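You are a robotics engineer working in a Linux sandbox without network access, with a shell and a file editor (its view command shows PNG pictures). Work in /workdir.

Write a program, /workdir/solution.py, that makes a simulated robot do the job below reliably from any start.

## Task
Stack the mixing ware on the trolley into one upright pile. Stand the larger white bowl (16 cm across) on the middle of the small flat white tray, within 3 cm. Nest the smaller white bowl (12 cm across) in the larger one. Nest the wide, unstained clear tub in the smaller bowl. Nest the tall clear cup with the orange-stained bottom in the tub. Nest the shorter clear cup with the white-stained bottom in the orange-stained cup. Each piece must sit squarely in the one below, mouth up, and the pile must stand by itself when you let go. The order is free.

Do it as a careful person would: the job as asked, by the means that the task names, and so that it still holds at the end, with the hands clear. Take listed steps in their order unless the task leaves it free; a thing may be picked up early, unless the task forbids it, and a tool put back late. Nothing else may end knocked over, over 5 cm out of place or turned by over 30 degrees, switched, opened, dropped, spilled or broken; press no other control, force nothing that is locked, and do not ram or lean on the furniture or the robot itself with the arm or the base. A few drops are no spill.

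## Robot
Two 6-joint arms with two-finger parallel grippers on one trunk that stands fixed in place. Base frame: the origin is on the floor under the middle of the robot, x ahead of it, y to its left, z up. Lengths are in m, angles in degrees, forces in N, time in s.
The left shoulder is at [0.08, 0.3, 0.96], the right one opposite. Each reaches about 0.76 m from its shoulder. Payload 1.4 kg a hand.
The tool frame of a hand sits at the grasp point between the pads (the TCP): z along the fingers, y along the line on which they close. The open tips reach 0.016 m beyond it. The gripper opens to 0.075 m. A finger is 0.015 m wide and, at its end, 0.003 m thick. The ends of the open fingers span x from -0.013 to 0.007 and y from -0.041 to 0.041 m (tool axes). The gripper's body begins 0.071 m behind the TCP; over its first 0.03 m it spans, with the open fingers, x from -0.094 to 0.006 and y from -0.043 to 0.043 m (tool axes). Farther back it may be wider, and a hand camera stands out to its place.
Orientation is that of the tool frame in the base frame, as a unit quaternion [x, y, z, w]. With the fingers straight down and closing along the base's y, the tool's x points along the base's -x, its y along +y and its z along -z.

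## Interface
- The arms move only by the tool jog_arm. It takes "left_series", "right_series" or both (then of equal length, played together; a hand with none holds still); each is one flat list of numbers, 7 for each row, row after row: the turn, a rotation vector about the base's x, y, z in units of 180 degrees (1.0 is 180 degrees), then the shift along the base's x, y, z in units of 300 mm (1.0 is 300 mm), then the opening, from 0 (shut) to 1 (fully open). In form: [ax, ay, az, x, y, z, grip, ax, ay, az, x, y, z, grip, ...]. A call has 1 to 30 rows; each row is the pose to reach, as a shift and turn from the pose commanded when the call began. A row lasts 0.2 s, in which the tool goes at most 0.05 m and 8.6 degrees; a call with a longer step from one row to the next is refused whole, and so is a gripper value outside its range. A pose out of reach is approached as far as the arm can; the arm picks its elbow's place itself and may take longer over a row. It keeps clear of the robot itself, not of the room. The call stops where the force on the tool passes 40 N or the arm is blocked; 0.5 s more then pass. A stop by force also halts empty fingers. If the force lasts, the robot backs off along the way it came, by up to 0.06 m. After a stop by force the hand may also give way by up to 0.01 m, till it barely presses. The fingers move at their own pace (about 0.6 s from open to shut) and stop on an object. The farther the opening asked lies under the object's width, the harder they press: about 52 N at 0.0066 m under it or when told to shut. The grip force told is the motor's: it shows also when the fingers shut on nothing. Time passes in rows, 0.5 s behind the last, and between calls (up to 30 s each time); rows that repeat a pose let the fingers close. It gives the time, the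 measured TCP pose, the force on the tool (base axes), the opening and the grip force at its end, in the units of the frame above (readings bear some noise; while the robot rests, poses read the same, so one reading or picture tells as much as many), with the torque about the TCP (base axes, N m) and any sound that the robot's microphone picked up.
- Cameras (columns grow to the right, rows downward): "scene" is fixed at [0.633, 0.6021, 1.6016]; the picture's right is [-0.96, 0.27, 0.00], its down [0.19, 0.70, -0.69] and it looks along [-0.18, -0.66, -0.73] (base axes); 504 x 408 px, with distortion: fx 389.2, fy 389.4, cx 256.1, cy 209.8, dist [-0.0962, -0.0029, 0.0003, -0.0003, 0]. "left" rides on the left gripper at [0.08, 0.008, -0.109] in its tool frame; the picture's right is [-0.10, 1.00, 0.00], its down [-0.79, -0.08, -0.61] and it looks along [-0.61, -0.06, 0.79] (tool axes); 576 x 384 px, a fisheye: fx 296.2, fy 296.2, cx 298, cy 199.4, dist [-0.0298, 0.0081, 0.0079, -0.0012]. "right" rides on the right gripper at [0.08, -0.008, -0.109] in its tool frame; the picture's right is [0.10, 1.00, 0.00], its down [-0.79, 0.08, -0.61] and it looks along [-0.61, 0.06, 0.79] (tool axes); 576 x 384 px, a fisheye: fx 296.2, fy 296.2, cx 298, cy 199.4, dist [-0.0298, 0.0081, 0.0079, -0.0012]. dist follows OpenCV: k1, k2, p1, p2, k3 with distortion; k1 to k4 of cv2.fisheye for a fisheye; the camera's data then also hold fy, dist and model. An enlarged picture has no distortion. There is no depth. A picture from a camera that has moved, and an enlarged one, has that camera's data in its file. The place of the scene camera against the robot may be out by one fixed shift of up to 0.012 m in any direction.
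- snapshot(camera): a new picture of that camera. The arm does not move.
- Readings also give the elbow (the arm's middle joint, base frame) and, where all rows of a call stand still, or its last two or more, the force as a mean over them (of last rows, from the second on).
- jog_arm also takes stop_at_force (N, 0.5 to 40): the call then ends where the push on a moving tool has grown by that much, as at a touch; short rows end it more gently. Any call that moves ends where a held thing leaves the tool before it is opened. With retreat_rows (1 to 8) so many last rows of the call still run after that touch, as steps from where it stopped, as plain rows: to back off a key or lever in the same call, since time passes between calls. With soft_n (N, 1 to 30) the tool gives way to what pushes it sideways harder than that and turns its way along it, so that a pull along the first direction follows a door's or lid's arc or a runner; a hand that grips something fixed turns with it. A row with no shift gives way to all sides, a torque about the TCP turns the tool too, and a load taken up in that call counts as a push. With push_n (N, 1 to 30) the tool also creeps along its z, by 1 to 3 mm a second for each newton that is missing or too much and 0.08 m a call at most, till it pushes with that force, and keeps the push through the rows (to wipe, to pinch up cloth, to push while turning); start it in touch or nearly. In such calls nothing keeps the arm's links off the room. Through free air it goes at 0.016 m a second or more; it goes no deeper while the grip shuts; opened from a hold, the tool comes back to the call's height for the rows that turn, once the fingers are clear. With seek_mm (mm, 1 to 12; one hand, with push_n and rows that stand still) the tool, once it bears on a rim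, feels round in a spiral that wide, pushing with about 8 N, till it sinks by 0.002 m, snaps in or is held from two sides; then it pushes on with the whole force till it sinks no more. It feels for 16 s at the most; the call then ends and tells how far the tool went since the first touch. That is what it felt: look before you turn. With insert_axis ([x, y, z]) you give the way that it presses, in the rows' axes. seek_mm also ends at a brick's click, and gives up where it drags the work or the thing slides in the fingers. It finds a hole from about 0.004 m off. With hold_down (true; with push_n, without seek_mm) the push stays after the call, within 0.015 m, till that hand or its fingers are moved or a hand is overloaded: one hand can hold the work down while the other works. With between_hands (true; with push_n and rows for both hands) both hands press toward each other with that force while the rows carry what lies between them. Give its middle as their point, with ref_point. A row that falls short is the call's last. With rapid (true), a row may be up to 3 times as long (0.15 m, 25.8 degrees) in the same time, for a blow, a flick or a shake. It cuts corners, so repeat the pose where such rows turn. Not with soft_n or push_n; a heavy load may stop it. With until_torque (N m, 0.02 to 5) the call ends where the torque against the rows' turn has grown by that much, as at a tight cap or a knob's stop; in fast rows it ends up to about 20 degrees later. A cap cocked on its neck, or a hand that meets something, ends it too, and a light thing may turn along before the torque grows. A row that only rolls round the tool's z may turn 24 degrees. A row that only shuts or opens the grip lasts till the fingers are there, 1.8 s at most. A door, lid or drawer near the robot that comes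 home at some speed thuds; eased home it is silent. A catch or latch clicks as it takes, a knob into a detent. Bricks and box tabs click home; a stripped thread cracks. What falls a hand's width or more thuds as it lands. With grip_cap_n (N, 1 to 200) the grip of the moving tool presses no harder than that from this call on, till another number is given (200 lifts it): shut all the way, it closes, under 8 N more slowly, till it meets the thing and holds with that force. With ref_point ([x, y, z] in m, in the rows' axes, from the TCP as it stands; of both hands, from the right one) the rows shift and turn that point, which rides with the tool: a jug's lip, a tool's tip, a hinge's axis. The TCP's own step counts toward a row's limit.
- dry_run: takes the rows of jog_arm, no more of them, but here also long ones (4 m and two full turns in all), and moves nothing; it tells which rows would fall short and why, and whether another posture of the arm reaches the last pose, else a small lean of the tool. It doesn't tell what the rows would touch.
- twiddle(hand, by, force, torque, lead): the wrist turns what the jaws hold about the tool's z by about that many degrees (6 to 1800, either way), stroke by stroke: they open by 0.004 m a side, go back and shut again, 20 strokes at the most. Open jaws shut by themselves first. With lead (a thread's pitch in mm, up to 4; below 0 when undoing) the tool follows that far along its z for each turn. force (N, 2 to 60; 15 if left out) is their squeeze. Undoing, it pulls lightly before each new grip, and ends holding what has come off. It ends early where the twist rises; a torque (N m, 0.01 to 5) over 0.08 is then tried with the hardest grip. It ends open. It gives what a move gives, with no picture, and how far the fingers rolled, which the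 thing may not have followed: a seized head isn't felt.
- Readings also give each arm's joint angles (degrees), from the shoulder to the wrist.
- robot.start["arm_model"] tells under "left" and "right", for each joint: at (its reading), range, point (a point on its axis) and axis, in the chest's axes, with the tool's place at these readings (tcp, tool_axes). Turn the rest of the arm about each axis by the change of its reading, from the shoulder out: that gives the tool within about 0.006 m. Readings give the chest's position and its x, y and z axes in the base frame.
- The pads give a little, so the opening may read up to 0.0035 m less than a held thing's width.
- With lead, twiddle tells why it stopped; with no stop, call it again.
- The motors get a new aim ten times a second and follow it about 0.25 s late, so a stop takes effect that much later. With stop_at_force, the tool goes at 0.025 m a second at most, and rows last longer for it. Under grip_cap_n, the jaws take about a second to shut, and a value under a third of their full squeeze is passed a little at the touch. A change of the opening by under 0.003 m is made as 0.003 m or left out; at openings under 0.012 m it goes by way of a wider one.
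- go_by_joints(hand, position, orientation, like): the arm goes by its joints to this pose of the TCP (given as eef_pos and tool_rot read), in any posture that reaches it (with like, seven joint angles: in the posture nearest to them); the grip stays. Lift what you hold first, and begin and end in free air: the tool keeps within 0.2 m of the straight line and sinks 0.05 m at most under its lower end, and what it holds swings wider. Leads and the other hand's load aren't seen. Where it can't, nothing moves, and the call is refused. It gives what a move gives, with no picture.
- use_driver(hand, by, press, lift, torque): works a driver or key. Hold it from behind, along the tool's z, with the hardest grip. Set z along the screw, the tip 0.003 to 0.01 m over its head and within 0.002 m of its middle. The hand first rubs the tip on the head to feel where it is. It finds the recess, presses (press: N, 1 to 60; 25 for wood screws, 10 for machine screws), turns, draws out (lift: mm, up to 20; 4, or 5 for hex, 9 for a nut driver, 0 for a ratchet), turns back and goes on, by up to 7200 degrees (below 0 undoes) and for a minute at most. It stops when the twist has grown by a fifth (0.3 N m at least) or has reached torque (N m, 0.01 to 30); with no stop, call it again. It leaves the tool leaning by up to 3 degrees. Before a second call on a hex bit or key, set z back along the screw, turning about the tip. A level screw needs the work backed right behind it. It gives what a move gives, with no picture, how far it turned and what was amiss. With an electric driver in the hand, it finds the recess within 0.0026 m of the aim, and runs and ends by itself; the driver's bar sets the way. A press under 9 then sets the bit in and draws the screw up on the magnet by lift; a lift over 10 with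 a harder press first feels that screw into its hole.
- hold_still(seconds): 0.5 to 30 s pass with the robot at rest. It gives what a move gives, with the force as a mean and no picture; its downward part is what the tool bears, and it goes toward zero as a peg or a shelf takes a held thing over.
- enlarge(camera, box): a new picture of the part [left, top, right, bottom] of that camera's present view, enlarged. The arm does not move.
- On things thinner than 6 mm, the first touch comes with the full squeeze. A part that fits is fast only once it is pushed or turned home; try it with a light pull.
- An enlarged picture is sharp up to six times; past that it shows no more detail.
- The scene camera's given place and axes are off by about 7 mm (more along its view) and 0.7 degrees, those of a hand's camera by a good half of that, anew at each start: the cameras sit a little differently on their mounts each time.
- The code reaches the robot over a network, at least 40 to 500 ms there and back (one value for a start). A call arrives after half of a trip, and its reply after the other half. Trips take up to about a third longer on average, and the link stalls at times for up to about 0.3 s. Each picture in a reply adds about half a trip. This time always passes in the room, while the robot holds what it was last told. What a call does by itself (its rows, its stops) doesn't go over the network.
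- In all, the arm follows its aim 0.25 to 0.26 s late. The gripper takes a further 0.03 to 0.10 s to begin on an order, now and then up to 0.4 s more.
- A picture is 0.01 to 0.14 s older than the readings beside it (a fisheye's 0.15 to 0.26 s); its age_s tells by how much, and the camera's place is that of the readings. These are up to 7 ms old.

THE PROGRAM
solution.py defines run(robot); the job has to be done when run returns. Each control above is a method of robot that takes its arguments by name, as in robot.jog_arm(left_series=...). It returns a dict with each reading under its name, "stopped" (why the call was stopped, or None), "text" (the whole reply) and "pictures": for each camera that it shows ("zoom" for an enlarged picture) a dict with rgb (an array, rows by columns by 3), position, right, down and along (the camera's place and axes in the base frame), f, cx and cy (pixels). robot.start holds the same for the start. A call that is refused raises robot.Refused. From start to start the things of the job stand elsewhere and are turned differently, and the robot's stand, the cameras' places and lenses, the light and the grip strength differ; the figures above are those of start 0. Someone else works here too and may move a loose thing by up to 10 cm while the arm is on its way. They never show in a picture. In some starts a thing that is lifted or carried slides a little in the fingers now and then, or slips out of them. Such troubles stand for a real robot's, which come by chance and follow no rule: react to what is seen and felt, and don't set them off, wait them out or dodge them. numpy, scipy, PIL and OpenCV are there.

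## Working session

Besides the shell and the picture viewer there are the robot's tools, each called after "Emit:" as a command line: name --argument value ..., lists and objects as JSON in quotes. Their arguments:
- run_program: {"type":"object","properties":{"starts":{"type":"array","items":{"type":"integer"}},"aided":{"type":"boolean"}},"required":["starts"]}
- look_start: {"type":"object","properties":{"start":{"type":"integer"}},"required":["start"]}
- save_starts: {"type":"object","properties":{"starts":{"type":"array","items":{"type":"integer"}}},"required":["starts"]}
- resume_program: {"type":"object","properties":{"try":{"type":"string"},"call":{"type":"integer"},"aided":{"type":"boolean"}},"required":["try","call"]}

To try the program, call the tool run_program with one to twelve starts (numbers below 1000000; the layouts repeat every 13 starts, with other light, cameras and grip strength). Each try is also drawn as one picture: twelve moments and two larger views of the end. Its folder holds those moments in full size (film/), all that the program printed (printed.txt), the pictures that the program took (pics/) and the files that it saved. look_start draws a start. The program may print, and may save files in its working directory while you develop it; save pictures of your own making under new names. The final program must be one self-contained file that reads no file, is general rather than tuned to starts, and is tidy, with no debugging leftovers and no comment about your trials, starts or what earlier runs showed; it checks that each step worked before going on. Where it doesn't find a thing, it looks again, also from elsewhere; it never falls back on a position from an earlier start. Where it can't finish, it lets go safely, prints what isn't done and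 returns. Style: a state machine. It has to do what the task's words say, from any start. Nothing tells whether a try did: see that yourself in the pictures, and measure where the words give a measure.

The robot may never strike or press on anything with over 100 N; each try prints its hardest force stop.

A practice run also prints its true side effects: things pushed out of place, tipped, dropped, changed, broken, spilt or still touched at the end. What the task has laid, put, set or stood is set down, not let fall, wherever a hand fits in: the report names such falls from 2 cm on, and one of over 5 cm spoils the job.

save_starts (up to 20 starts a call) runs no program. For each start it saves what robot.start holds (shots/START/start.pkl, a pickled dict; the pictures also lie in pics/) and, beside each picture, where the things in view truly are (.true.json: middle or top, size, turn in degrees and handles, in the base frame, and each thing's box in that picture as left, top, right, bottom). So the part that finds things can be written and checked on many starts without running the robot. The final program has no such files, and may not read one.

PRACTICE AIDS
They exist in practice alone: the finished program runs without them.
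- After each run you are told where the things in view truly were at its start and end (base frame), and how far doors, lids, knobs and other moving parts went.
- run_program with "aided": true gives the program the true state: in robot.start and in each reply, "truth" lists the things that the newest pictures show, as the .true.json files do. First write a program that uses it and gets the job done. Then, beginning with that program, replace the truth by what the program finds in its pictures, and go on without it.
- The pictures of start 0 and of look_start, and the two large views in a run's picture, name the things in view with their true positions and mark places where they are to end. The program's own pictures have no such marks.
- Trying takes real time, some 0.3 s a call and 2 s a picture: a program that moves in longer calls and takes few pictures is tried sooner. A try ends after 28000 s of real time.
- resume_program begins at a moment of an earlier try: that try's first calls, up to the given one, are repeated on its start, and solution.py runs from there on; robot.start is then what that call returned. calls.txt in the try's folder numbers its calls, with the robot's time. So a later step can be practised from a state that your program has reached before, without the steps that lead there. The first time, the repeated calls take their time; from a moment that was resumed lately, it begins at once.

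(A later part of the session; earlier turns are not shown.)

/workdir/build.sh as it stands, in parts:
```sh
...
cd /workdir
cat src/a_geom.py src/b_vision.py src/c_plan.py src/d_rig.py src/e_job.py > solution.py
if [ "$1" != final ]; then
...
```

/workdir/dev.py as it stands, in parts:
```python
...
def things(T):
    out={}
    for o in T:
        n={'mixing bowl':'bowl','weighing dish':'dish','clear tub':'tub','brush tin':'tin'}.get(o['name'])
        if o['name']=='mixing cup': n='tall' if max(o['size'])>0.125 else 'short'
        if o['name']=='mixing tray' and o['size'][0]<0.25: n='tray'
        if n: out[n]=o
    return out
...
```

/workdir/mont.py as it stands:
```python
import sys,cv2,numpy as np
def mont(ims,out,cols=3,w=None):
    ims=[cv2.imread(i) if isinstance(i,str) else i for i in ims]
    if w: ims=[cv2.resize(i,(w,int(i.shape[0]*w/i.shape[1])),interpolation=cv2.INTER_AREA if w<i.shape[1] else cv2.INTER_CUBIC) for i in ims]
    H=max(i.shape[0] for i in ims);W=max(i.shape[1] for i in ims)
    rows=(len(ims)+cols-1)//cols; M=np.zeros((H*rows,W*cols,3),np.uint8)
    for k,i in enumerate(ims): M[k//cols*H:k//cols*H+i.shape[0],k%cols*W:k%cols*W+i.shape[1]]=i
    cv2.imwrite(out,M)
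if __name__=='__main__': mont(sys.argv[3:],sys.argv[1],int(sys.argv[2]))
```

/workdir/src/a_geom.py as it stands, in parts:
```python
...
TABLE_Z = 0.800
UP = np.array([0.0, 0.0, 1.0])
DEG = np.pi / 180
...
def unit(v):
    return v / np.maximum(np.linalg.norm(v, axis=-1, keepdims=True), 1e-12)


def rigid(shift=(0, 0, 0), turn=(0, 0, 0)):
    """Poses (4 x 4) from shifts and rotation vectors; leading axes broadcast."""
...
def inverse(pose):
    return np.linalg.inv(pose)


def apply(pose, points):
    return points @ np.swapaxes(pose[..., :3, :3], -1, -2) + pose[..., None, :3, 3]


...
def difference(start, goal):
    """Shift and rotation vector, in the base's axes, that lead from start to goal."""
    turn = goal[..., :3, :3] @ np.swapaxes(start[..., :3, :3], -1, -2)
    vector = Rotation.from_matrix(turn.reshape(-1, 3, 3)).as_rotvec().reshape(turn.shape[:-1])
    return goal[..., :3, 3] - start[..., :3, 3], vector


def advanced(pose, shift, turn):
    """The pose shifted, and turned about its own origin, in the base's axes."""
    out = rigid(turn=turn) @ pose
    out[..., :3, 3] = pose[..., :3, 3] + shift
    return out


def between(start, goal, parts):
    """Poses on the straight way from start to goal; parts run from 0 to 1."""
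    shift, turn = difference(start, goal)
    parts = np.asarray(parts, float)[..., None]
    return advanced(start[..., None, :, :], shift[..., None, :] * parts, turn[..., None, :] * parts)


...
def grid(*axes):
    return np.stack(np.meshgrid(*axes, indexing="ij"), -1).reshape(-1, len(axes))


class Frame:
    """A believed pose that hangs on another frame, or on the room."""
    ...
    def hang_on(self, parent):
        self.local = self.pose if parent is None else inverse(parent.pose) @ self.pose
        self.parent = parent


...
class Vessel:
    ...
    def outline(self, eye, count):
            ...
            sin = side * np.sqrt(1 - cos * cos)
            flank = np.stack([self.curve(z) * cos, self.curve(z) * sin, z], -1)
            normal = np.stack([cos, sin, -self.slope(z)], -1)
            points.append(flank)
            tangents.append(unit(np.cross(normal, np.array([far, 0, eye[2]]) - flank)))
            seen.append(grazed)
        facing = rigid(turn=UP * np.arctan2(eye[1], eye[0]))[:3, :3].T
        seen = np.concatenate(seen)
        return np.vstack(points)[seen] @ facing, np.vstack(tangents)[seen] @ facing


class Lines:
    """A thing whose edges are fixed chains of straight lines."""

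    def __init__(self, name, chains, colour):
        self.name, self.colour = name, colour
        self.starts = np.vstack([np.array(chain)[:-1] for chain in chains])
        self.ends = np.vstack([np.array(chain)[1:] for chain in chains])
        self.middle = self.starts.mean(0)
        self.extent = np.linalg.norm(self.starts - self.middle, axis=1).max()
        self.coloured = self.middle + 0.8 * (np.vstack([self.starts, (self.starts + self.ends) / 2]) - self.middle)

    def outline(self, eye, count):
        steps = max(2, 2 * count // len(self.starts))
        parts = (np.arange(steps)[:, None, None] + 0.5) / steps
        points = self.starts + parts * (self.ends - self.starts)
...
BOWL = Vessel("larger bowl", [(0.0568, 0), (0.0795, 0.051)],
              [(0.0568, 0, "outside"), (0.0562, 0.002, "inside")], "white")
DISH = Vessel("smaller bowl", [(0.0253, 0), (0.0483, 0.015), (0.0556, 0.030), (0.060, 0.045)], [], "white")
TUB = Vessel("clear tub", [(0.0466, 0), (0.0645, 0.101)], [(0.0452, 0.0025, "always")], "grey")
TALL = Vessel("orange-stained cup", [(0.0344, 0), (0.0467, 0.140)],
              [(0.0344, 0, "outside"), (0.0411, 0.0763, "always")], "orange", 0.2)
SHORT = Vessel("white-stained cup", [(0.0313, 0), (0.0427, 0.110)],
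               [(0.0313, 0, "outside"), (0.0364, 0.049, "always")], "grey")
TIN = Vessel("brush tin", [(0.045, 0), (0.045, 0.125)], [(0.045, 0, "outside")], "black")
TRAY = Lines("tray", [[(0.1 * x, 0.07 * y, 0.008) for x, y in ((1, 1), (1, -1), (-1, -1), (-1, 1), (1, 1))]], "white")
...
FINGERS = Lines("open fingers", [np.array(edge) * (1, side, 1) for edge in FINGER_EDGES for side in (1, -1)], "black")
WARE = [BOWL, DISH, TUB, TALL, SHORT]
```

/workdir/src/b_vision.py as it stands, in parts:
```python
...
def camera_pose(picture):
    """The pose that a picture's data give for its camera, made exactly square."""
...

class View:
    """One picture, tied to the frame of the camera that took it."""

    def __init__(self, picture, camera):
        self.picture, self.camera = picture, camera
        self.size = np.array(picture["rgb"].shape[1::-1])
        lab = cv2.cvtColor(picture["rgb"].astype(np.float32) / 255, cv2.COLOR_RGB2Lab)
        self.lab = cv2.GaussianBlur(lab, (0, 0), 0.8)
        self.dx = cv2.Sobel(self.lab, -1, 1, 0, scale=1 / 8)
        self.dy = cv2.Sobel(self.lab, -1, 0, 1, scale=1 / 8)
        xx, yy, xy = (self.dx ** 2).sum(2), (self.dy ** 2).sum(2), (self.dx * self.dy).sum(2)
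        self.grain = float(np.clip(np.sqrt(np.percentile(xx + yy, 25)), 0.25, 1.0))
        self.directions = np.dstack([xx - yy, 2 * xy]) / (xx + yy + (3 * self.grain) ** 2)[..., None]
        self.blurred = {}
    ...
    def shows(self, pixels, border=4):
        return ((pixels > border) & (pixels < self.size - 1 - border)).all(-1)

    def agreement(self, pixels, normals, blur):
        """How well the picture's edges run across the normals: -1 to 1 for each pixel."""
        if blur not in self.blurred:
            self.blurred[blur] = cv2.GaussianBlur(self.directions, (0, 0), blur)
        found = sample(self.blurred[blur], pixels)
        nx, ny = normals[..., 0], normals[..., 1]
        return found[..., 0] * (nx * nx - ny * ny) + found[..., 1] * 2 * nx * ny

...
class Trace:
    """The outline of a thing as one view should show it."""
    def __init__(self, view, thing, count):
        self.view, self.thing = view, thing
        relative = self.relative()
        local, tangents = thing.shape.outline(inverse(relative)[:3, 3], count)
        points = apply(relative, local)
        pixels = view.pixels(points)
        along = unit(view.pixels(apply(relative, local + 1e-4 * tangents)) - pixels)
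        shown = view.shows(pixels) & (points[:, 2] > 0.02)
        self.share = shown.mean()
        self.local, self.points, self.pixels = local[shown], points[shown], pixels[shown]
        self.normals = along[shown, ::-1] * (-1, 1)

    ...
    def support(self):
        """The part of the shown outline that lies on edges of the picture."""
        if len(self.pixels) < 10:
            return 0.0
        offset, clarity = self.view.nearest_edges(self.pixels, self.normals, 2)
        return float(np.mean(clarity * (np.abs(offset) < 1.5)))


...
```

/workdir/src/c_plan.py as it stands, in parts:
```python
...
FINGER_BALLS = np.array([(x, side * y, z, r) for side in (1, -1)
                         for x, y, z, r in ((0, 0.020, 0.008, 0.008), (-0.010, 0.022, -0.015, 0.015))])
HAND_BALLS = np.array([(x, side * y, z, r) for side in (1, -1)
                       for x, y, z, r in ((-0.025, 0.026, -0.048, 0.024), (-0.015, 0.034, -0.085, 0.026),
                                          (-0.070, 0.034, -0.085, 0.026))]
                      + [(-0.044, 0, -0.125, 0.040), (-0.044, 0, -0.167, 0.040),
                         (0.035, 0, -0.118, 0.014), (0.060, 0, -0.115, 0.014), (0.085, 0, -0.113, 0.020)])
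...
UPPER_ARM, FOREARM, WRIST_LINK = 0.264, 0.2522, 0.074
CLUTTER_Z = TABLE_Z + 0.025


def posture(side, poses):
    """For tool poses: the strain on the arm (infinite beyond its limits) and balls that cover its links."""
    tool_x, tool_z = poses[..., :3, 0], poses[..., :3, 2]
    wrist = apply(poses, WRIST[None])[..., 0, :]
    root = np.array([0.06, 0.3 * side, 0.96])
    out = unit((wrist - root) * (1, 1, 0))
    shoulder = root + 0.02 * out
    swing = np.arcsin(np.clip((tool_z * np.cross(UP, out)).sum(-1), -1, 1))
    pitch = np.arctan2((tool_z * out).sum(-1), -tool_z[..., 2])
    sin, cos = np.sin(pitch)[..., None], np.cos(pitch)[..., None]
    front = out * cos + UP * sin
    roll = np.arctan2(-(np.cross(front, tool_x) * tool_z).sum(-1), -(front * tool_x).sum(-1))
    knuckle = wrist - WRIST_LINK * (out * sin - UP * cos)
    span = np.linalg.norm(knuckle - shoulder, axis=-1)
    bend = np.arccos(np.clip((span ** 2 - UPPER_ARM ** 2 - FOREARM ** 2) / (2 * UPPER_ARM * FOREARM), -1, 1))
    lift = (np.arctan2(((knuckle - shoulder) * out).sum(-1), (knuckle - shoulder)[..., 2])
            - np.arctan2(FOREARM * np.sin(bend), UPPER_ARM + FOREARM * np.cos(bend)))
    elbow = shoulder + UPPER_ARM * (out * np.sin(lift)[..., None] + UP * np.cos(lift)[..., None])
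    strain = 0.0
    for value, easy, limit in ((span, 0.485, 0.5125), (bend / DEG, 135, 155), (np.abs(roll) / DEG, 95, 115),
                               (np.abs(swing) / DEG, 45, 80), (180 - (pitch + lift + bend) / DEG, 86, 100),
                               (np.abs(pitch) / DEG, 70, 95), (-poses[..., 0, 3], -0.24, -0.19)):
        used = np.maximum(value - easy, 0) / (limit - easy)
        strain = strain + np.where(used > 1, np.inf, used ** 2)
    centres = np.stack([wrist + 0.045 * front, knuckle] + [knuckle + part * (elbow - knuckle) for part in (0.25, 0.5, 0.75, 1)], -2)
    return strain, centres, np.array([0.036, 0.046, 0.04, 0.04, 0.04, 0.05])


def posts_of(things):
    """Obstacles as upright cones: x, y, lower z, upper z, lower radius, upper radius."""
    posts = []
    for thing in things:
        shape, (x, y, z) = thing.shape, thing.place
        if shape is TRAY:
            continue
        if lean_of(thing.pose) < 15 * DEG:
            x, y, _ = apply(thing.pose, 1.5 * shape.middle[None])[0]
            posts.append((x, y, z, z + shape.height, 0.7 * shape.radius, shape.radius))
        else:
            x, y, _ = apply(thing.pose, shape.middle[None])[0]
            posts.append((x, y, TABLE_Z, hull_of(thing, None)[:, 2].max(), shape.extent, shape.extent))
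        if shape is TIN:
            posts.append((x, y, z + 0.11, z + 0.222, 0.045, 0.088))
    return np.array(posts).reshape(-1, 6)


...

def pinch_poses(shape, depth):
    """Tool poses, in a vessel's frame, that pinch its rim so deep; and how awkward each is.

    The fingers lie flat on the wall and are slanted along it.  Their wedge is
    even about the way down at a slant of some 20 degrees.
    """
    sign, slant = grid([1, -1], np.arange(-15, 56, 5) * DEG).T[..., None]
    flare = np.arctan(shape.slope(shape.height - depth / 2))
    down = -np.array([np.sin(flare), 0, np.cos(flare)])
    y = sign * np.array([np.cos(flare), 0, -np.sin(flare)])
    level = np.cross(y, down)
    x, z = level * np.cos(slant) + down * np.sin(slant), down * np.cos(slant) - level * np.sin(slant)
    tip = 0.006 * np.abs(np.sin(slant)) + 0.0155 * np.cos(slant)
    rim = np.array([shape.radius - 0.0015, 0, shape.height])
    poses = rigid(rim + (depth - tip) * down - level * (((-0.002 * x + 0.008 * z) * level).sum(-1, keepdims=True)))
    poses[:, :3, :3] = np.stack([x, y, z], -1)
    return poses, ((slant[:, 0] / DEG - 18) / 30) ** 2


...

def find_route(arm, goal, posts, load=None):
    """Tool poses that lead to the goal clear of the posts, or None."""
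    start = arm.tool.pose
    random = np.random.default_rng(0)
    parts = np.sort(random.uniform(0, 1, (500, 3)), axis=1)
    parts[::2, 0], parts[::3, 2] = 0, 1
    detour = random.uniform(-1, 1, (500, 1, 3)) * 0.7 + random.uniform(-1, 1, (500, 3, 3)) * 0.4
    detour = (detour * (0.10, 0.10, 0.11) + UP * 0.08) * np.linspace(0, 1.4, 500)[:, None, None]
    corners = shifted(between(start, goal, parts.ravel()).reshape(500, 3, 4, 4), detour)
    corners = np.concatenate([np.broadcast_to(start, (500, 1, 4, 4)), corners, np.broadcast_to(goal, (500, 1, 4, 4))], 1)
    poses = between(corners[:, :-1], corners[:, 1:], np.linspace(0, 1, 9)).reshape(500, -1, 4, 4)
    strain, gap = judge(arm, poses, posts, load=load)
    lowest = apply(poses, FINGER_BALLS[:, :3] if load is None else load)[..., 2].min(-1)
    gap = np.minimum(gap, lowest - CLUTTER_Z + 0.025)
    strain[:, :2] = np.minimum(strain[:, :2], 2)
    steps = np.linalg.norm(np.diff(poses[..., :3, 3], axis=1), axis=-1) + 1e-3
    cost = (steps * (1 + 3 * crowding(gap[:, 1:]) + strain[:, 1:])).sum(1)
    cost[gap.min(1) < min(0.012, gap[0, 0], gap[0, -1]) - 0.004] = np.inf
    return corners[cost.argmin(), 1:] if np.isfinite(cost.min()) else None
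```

```bash
cd /workdir; mkdir -p old/v1; cp src/*.py old/v1/; python3 - <<'E'
import re
s=open('src/a_geom.py').read()
s=s.replace('''        return np.vstack(points)[seen] @ facing, np.vstack(tangents)[seen] @ facing
''','''        return np.vstack(points)[seen] @ facing, np.vstack(tangents)[seen] @ facing

    def hides(self, eye, points):
        """Which points lie behind the wall or the floor for an eye above the rim."""
        levels = np.linspace(0, self.height, 6)[:, None]
        parts = np.clip((levels - points[:, 2]) / np.maximum(eye[2] - points[:, 2], 1e-6), 0, 1)
        passed = points + parts[..., None] * (eye - points)
        inside = np.hypot(passed[..., 0], passed[..., 1]) < self.curve(np.clip(passed[..., 2], 0, self.height))
        return (points[:, 2] < self.height) & inside.any(0) & ~(inside.all(0) & (points[:, 2] > 0))

    def lying(self):
        """Poses on its side, pointing every way, with its middle over the origin."""
        flare = np.arctan2(self.radius - self.wall[0, 0], self.height)
        pose = rigid(UP * self.wall[0, 0] * np.cos(flare), (0, np.pi / 2 - flare, 0))
        pose[0, 3] = -self.height / 2
        return rigid(turn=UP * np.arange(0, 360, 12)[:, None] * DEG) @ pose
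''')
s=s.replace('''WARE = [BOWL, DISH, TUB, TALL, SHORT]
''','''WARE = [BOWL, DISH, TUB, TALL, SHORT]
OPAQUE = [BOWL, DISH, TIN]
''')
open('src/a_geom.py','w').write(s)

s=open('src/b_vision.py').read()
s=s.replace('''class View:
    """One picture, tied to the frame of the camera that took it."""

    def __init__(self, picture, camera):
        self.picture, self.camera = picture, camera
''','''def behind_balls(eye, points, centres, radii):
    """Which points are hidden from an eye by balls (..., n, 3)."""
    balls = centres - eye
    along = balls @ unit(points - eye).T
    miss = (balls ** 2).sum(-1)[..., None] - along ** 2
    return ((miss < radii[:, None] ** 2) & (along > 0) & (along < np.linalg.norm(points - eye, axis=-1))).any(-2)


class View:
    """One picture, tied to the frame of the camera that took it.

    What lies behind the opaque things, or behind the balls that stand for the arms, does not show in it.
    """

    def __init__(self, picture, camera, opaque=(), balls=np.zeros((0, 4))):
        self.picture, self.camera, self.opaque, self.balls = picture, camera, opaque, balls
''')
s=s.replace('''    def agreement(self, pixels''','''    def hidden(self, thing, local):
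        """Which points of a thing are hidden by the arms or by other things."""
        eye, points = self.camera.place, apply(thing.pose, local)
        hidden = behind_balls(eye, points, self.balls[:, :3], self.balls[:, 3])
        for other in self.opaque:
            if other is not thing:
                seen = apply(inverse(other.pose), np.vstack([eye, points]))
                hidden |= other.shape.hides(seen[0], seen[1:])
        return hidden

    def agreement(self, pixels''')
s=s.replace('''        shown = view.shows(pixels) & (points[:, 2] > 0.02)
''','''        shown = view.shows(pixels) & (points[:, 2] > 0.02) & ~view.hidden(thing, local)
''')
s=s.replace('''        if len(self.pixels) < 10:
            return 0.0''','''        if self.share < 0.2:
            return 0.0''')
open('src/b_vision.py','w').write(s)

s=open('src/c_plan.py').read()
a=s.index('def posts_of'); b=s.index('def pinch_poses')
s=s[:a]+'''def arm_balls(arm, poses):
    """For tool poses: the strain on the arm, and centres and radii of balls that cover it up to the fingers."""
    strain, links, radii = posture(arm.side, arm.as_read(poses))
    return strain, np.concatenate([apply(poses, HAND_BALLS[:, :3]), links], -2), np.r_[HAND_BALLS[:, 3], radii]


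def posts_of(things):
    """Obstacles as cones: the way into their frame, lower and upper end, lower and upper radius."""
    posts = []
    for thing in things:
        shape = thing.shape
        if shape is not TRAY:
            posts.append((inverse(thing.pose), 0, shape.height, max(shape.wall[0, 0], 0.7 * shape.radius), shape.radius))
        if shape is TIN:
            posts.append((inverse(thing.pose), *BRUSHES))
    return posts


def hull_of(shape, pose):
    """Points on the outside of a vessel at a pose."""
    angle, z = grid(np.arange(10) * np.pi / 5, np.linspace(0, shape.height, 3)).T
    return apply(pose, np.stack([shape.curve(z) * np.cos(angle), shape.curve(z) * np.sin(angle), z], -1))


def gap_to(posts, centres, radii):
    """The least distance between balls (..., n, 3) and posts."""
    gap = np.full(centres.shape[:-2], np.inf)
    for inward, low, high, below, above in posts:
        x, y, z = (inward[:3, :3] @ centres.reshape(-1, 3).T + inward[:3, 3:]).reshape(3, *centres.shape[:-1])
        aside = np.hypot(x, y) - below - (above - below) * np.clip((z - low) / (high - low), 0, 1)
        beyond = np.maximum(z - high, low - z)
        distance = np.where(beyond > 0, np.hypot(np.maximum(aside, 0), beyond), np.maximum(aside, beyond))
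        gap = np.minimum(gap, (distance - radii).min(-1))
    return gap


def judge(arm, poses, posts, touched=(), load=None):
    """Strain and clearance at tool poses.  Only the fingers and the load may come near the touched posts."""
    strain, body, radii = arm_balls(arm, poses)
    fingers = apply(poses, FINGER_BALLS[:, :3])
    gaps = [gap_to(posts, body, radii), gap_to(touched, body, radii) + 0.015, gap_to(posts, fingers, FINGER_BALLS[:, 3]),
            (body[..., 2] - radii).min(-1) - TABLE_Z - CLUTTER, fingers[..., 2].min(-1) - TABLE_Z]
    if load is not None:
        load = apply(poses, load)
        gaps += [gap_to(posts, load, 0.0), load[..., 2].min(-1) - TABLE_Z]
    return strain, np.min(gaps, axis=0)


def crowding(gap, least=0.008):
    """The cost of a clearance."""
    return (np.maximum(0.04 - gap, 0) / 0.02) ** 2 + BARRED * (gap < least) * (1 + (least - gap) / 0.01)


'''+s[b:]
a=s.index('def find_route')
s=s[:a]+'''def find_route(arm, goal, posts, load=None):
    """Three tool poses and the goal that keep farthest from the posts, and whether that way is clear."""
    start = arm.tool.pose
    strain, gap = judge(arm, np.array([start, goal]), posts, load=load)
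    least, excused = min(0.012, gap.min()) - 0.004, strain[0]
    random = np.random.default_rng(0)
    # Each corner is a part of the straight way, a shift from there and a turn.
    leaders = np.array([[[part, 0, 0, height, 0, 0, 0] for part in parts]
                        for parts in ((0.25, 0.5, 0.75), (0, 0.5, 1)) for height in (0, 0.05, 0.1, 0.16)])
    for width in (1.0, 0.8, 0.6, 0.4, 0.3, 0.2):
        noise = random.normal(size=(240, 3, 7)) * 0.7 + random.normal(size=(240, 1, 7)) * 0.7
        noise[:len(leaders)] = 0
        trials = leaders[np.arange(240) % len(leaders)] + width * noise * (0.15, 0.05, 0.05, 0.05, 0.1, 0.1, 0.2)
        corners = advanced(between(start, goal, np.clip(trials[..., 0], 0, 1)), trials[..., 1:4], trials[..., 4:])
        corners = np.concatenate([np.broadcast_to(start, (240, 1, 4, 4)), corners, np.broadcast_to(goal, (240, 1, 4, 4))], 1)
        shift, turn = difference(corners[:, :-1], corners[:, 1:])
        lengths = np.linalg.norm(shift, axis=-1) + 0.1 * np.linalg.norm(turn, axis=-1)
        strain, gap = judge(arm, between(corners[:, :-1], corners[:, 1:], np.arange(1, 9) / 8), posts, load=load)
        trouble = np.where(strain > excused, strain, np.minimum(strain, 2)) + crowding(gap, least)
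        cost = ((lengths + 0.01) * (1 + 2 * trouble.mean(-1))).sum(1) + BARRED * (trouble >= BARRED).any((1, 2))
        order = np.argsort(cost)
        leaders = trials[order[:12]]
    return corners[order[0], 1:], cost[order[0]] < BARRED


'''
s=s.replace('''CLUTTER_Z = TABLE_Z + 0.025
''','''BRUSHES = (0.11, 0.222, 0.045, 0.088)  # the cone that they fill above their tin
CLUTTER = 0.015                        # the height of the flat things that lie about
BARRED = 100                           # the cost of what cannot be done
''')
s=s.replace('''the strain on the arm (infinite beyond its limits) and balls''','''the strain on the arm, and balls''')
s=s.replace('''np.where(used > 1, np.inf, used ** 2)''','''used ** 2 + BARRED * used * (used > 1)''')
s=s.replace('''np.arange(-15, 56, 5) * DEG''','''np.arange(-55, 56, 5) * DEG''')
open('src/c_plan.py','w').write(s)
E
cat > src/d_rig.py <<'E'
# --------------------------------------------------------------- the robot

FULL_OPENING = 0.075


class Setback(Exception):
    """A step did not go as it should."""


class Eye:
    """One camera."""

    def __init__(self, rig, name, carrier=None):
        self.rig, self.name = rig, name
        picture = rig.robot.start["pictures"][name]
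        self.frame = Frame(camera_pose(picture))
        self.frame.hang_on(carrier)
        self.first = View(picture, self.frame)

    def view_of(self, picture):
        balls = [np.column_stack(arm_balls(arm, arm.tool.pose)[1:]) for arm in self.rig.arms if arm.eye is not self]
        opaque = [thing for thing in self.rig.known if thing.shape in OPAQUE]
        return View(picture, self.frame, opaque, np.vstack(balls))

    def look(self):
        return self.view_of(self.rig.call("snapshot", camera=self.name)["pictures"][self.name])

    def look_at(self, things, margin=0.025):
        """An enlarged picture of some things, or a whole one if they are not in sight."""
        pixels = np.vstack([Trace(self.first, thing, 24).pixels for thing in things])
        if len(pixels) < 5:
            return self.look()
        margin *= self.first.picture["f"] / np.linalg.norm(things[0].place - self.frame.place)
        low = np.clip(pixels.min(0) - margin, 0, self.first.size - 70)
        high = np.clip(pixels.max(0) + margin, low + 70, self.first.size)
        reply = self.rig.call("enlarge", camera=self.name, box=[int(value) for value in (*low, *high)])
        return self.view_of(reply["pictures"]["zoom"])


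class Arm:
    """One arm: its last reading, its last command and where its tool is believed to be."""

    def __init__(self, rig, name, side):
        self.name, self.side = name, side
        self.read = self.aim = self.reading(rig.robot.start)
        self.tool = Frame(self.read.copy())
        self.eye = Eye(rig, name, self.tool)
        self.opening = self.width = FULL_OPENING
        self.home = rigid((0.26, 0.30 * side, 1.11), UP * -28 * DEG * side) @ rigid(turn=(0, 148 * DEG, 0))
        self.lookout = rigid((0.40, 0.22 * side, 1.12), UP * 5 * DEG * side) @ rigid(turn=(0, 165 * DEG, 0))

    def reading(self, reply):
        return rigid(reply[self.name + "_eef_pos"], Rotation.from_quat(reply[self.name + "_tool_rot"]).as_rotvec())

    def note(self, reply):
        read = self.reading(reply)
        self.tool.local = advanced(self.tool.local, *difference(self.read, read))
        self.read, self.width = read, reply[self.name + "_grip_width"]

    def as_read(self, poses):
        """What the readings would be with the tool truly at these poses."""
        out = poses.copy()
        out[..., :3, :3] = poses[..., :3, :3] @ self.tool.pose[:3, :3].T @ self.read[:3, :3]
        out[..., :3, 3] += self.read[:3, 3] - self.tool.place
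        return out

    def is_home(self):
        return np.linalg.norm(self.tool.place - self.home[:3, 3]) < 0.04


class Rig:
    """The robot's arms and cameras, and the things that they have found."""

    def __init__(self, robot):
        self.robot = robot
        self.known = []
        self.arms = [Arm(self, "left", 1), Arm(self, "right", -1)]
        self.scene = Eye(self, "scene")

    def call(self, control, **arguments):
        try:
            reply = getattr(self.robot, control)(**arguments)
        except self.robot.Refused as refusal:
            raise Setback(str(refusal)) from refusal
        for arm in self.arms:
            arm.note(reply)
        return reply

    def play(self, courses):
        """Commands each arm's poses, one to a row."""
        for first in range(0, len(next(iter(courses.values()))), 30):
            series = {}
            for arm, poses in courses.items():
                shift, turn = difference(arm.aim, poses[first:first + 30])
                grip = np.full(len(shift), arm.opening / FULL_OPENING)
                series[arm.name + "_series"] = np.column_stack([turn / np.pi, shift / 0.3, grip]).ravel().tolist()
            reply = self.call("jog_arm", **series)
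            for arm, poses in courses.items():
                fell_short = reply["stopped"] or any(key.startswith(arm.name + " hand out of reach") for key in reply)
                arm.aim = arm.read if fell_short else poses[:first + 30][-1]
            if reply["stopped"]:
                raise Setback(reply["stopped"])

    def follow(self, arm, corners, step):
        """Goes through tool poses, at most a step to a row."""
        poses = [arm.aim]
        for corner in arm.as_read(np.array(corners)):
            shift, turn = difference(poses[-1], corner)
            rows = np.ceil(max(np.linalg.norm(shift) / step, np.linalg.norm(turn) / (7 * DEG), 1))
            poses.extend(between(poses[-1], corner, np.arange(1, rows + 1) / rows))
        self.play({arm: np.array(poses[1:] + poses[-1:])})

    def nudge(self, arm, goal):
        """A short, slow move that allows for the way the tool now trails its command."""
        self.follow(arm, [advanced(goal, *difference(arm.read, arm.aim))], 0.012)

    def settle(self, arm, goal, within):
        """Nudges until the tool rests at the goal."""
        for _ in range(5):
            shift, turn = difference(arm.tool.pose, goal)
            if np.linalg.norm(shift) < within and np.linalg.norm(turn) < max(1 * DEG, 5 * within):
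                break
            self.nudge(arm, goal)

    def set_opening(self, arm, opening):
        arm.opening = opening
        self.play({arm: np.array([arm.aim] * 2)})


E
```

```text
(no output)
```

```bash
cd /workdir; python3 - <<'E'
import pickle,cv2,numpy as np
from mont import mont
L,P=pickle.load(open('runs/005_start2/log.pkl','rb'))
print([k for k in L[2][2].keys()])
ims=[L[n][2]['pictures']['zoom']['rgb'][:,:,::-1] for n in (146,175,179)]
mont(ims,'v/a.png',3)
E
```

```text
['stopped', 'text', 'taken', 'truth', 'pictures']
```

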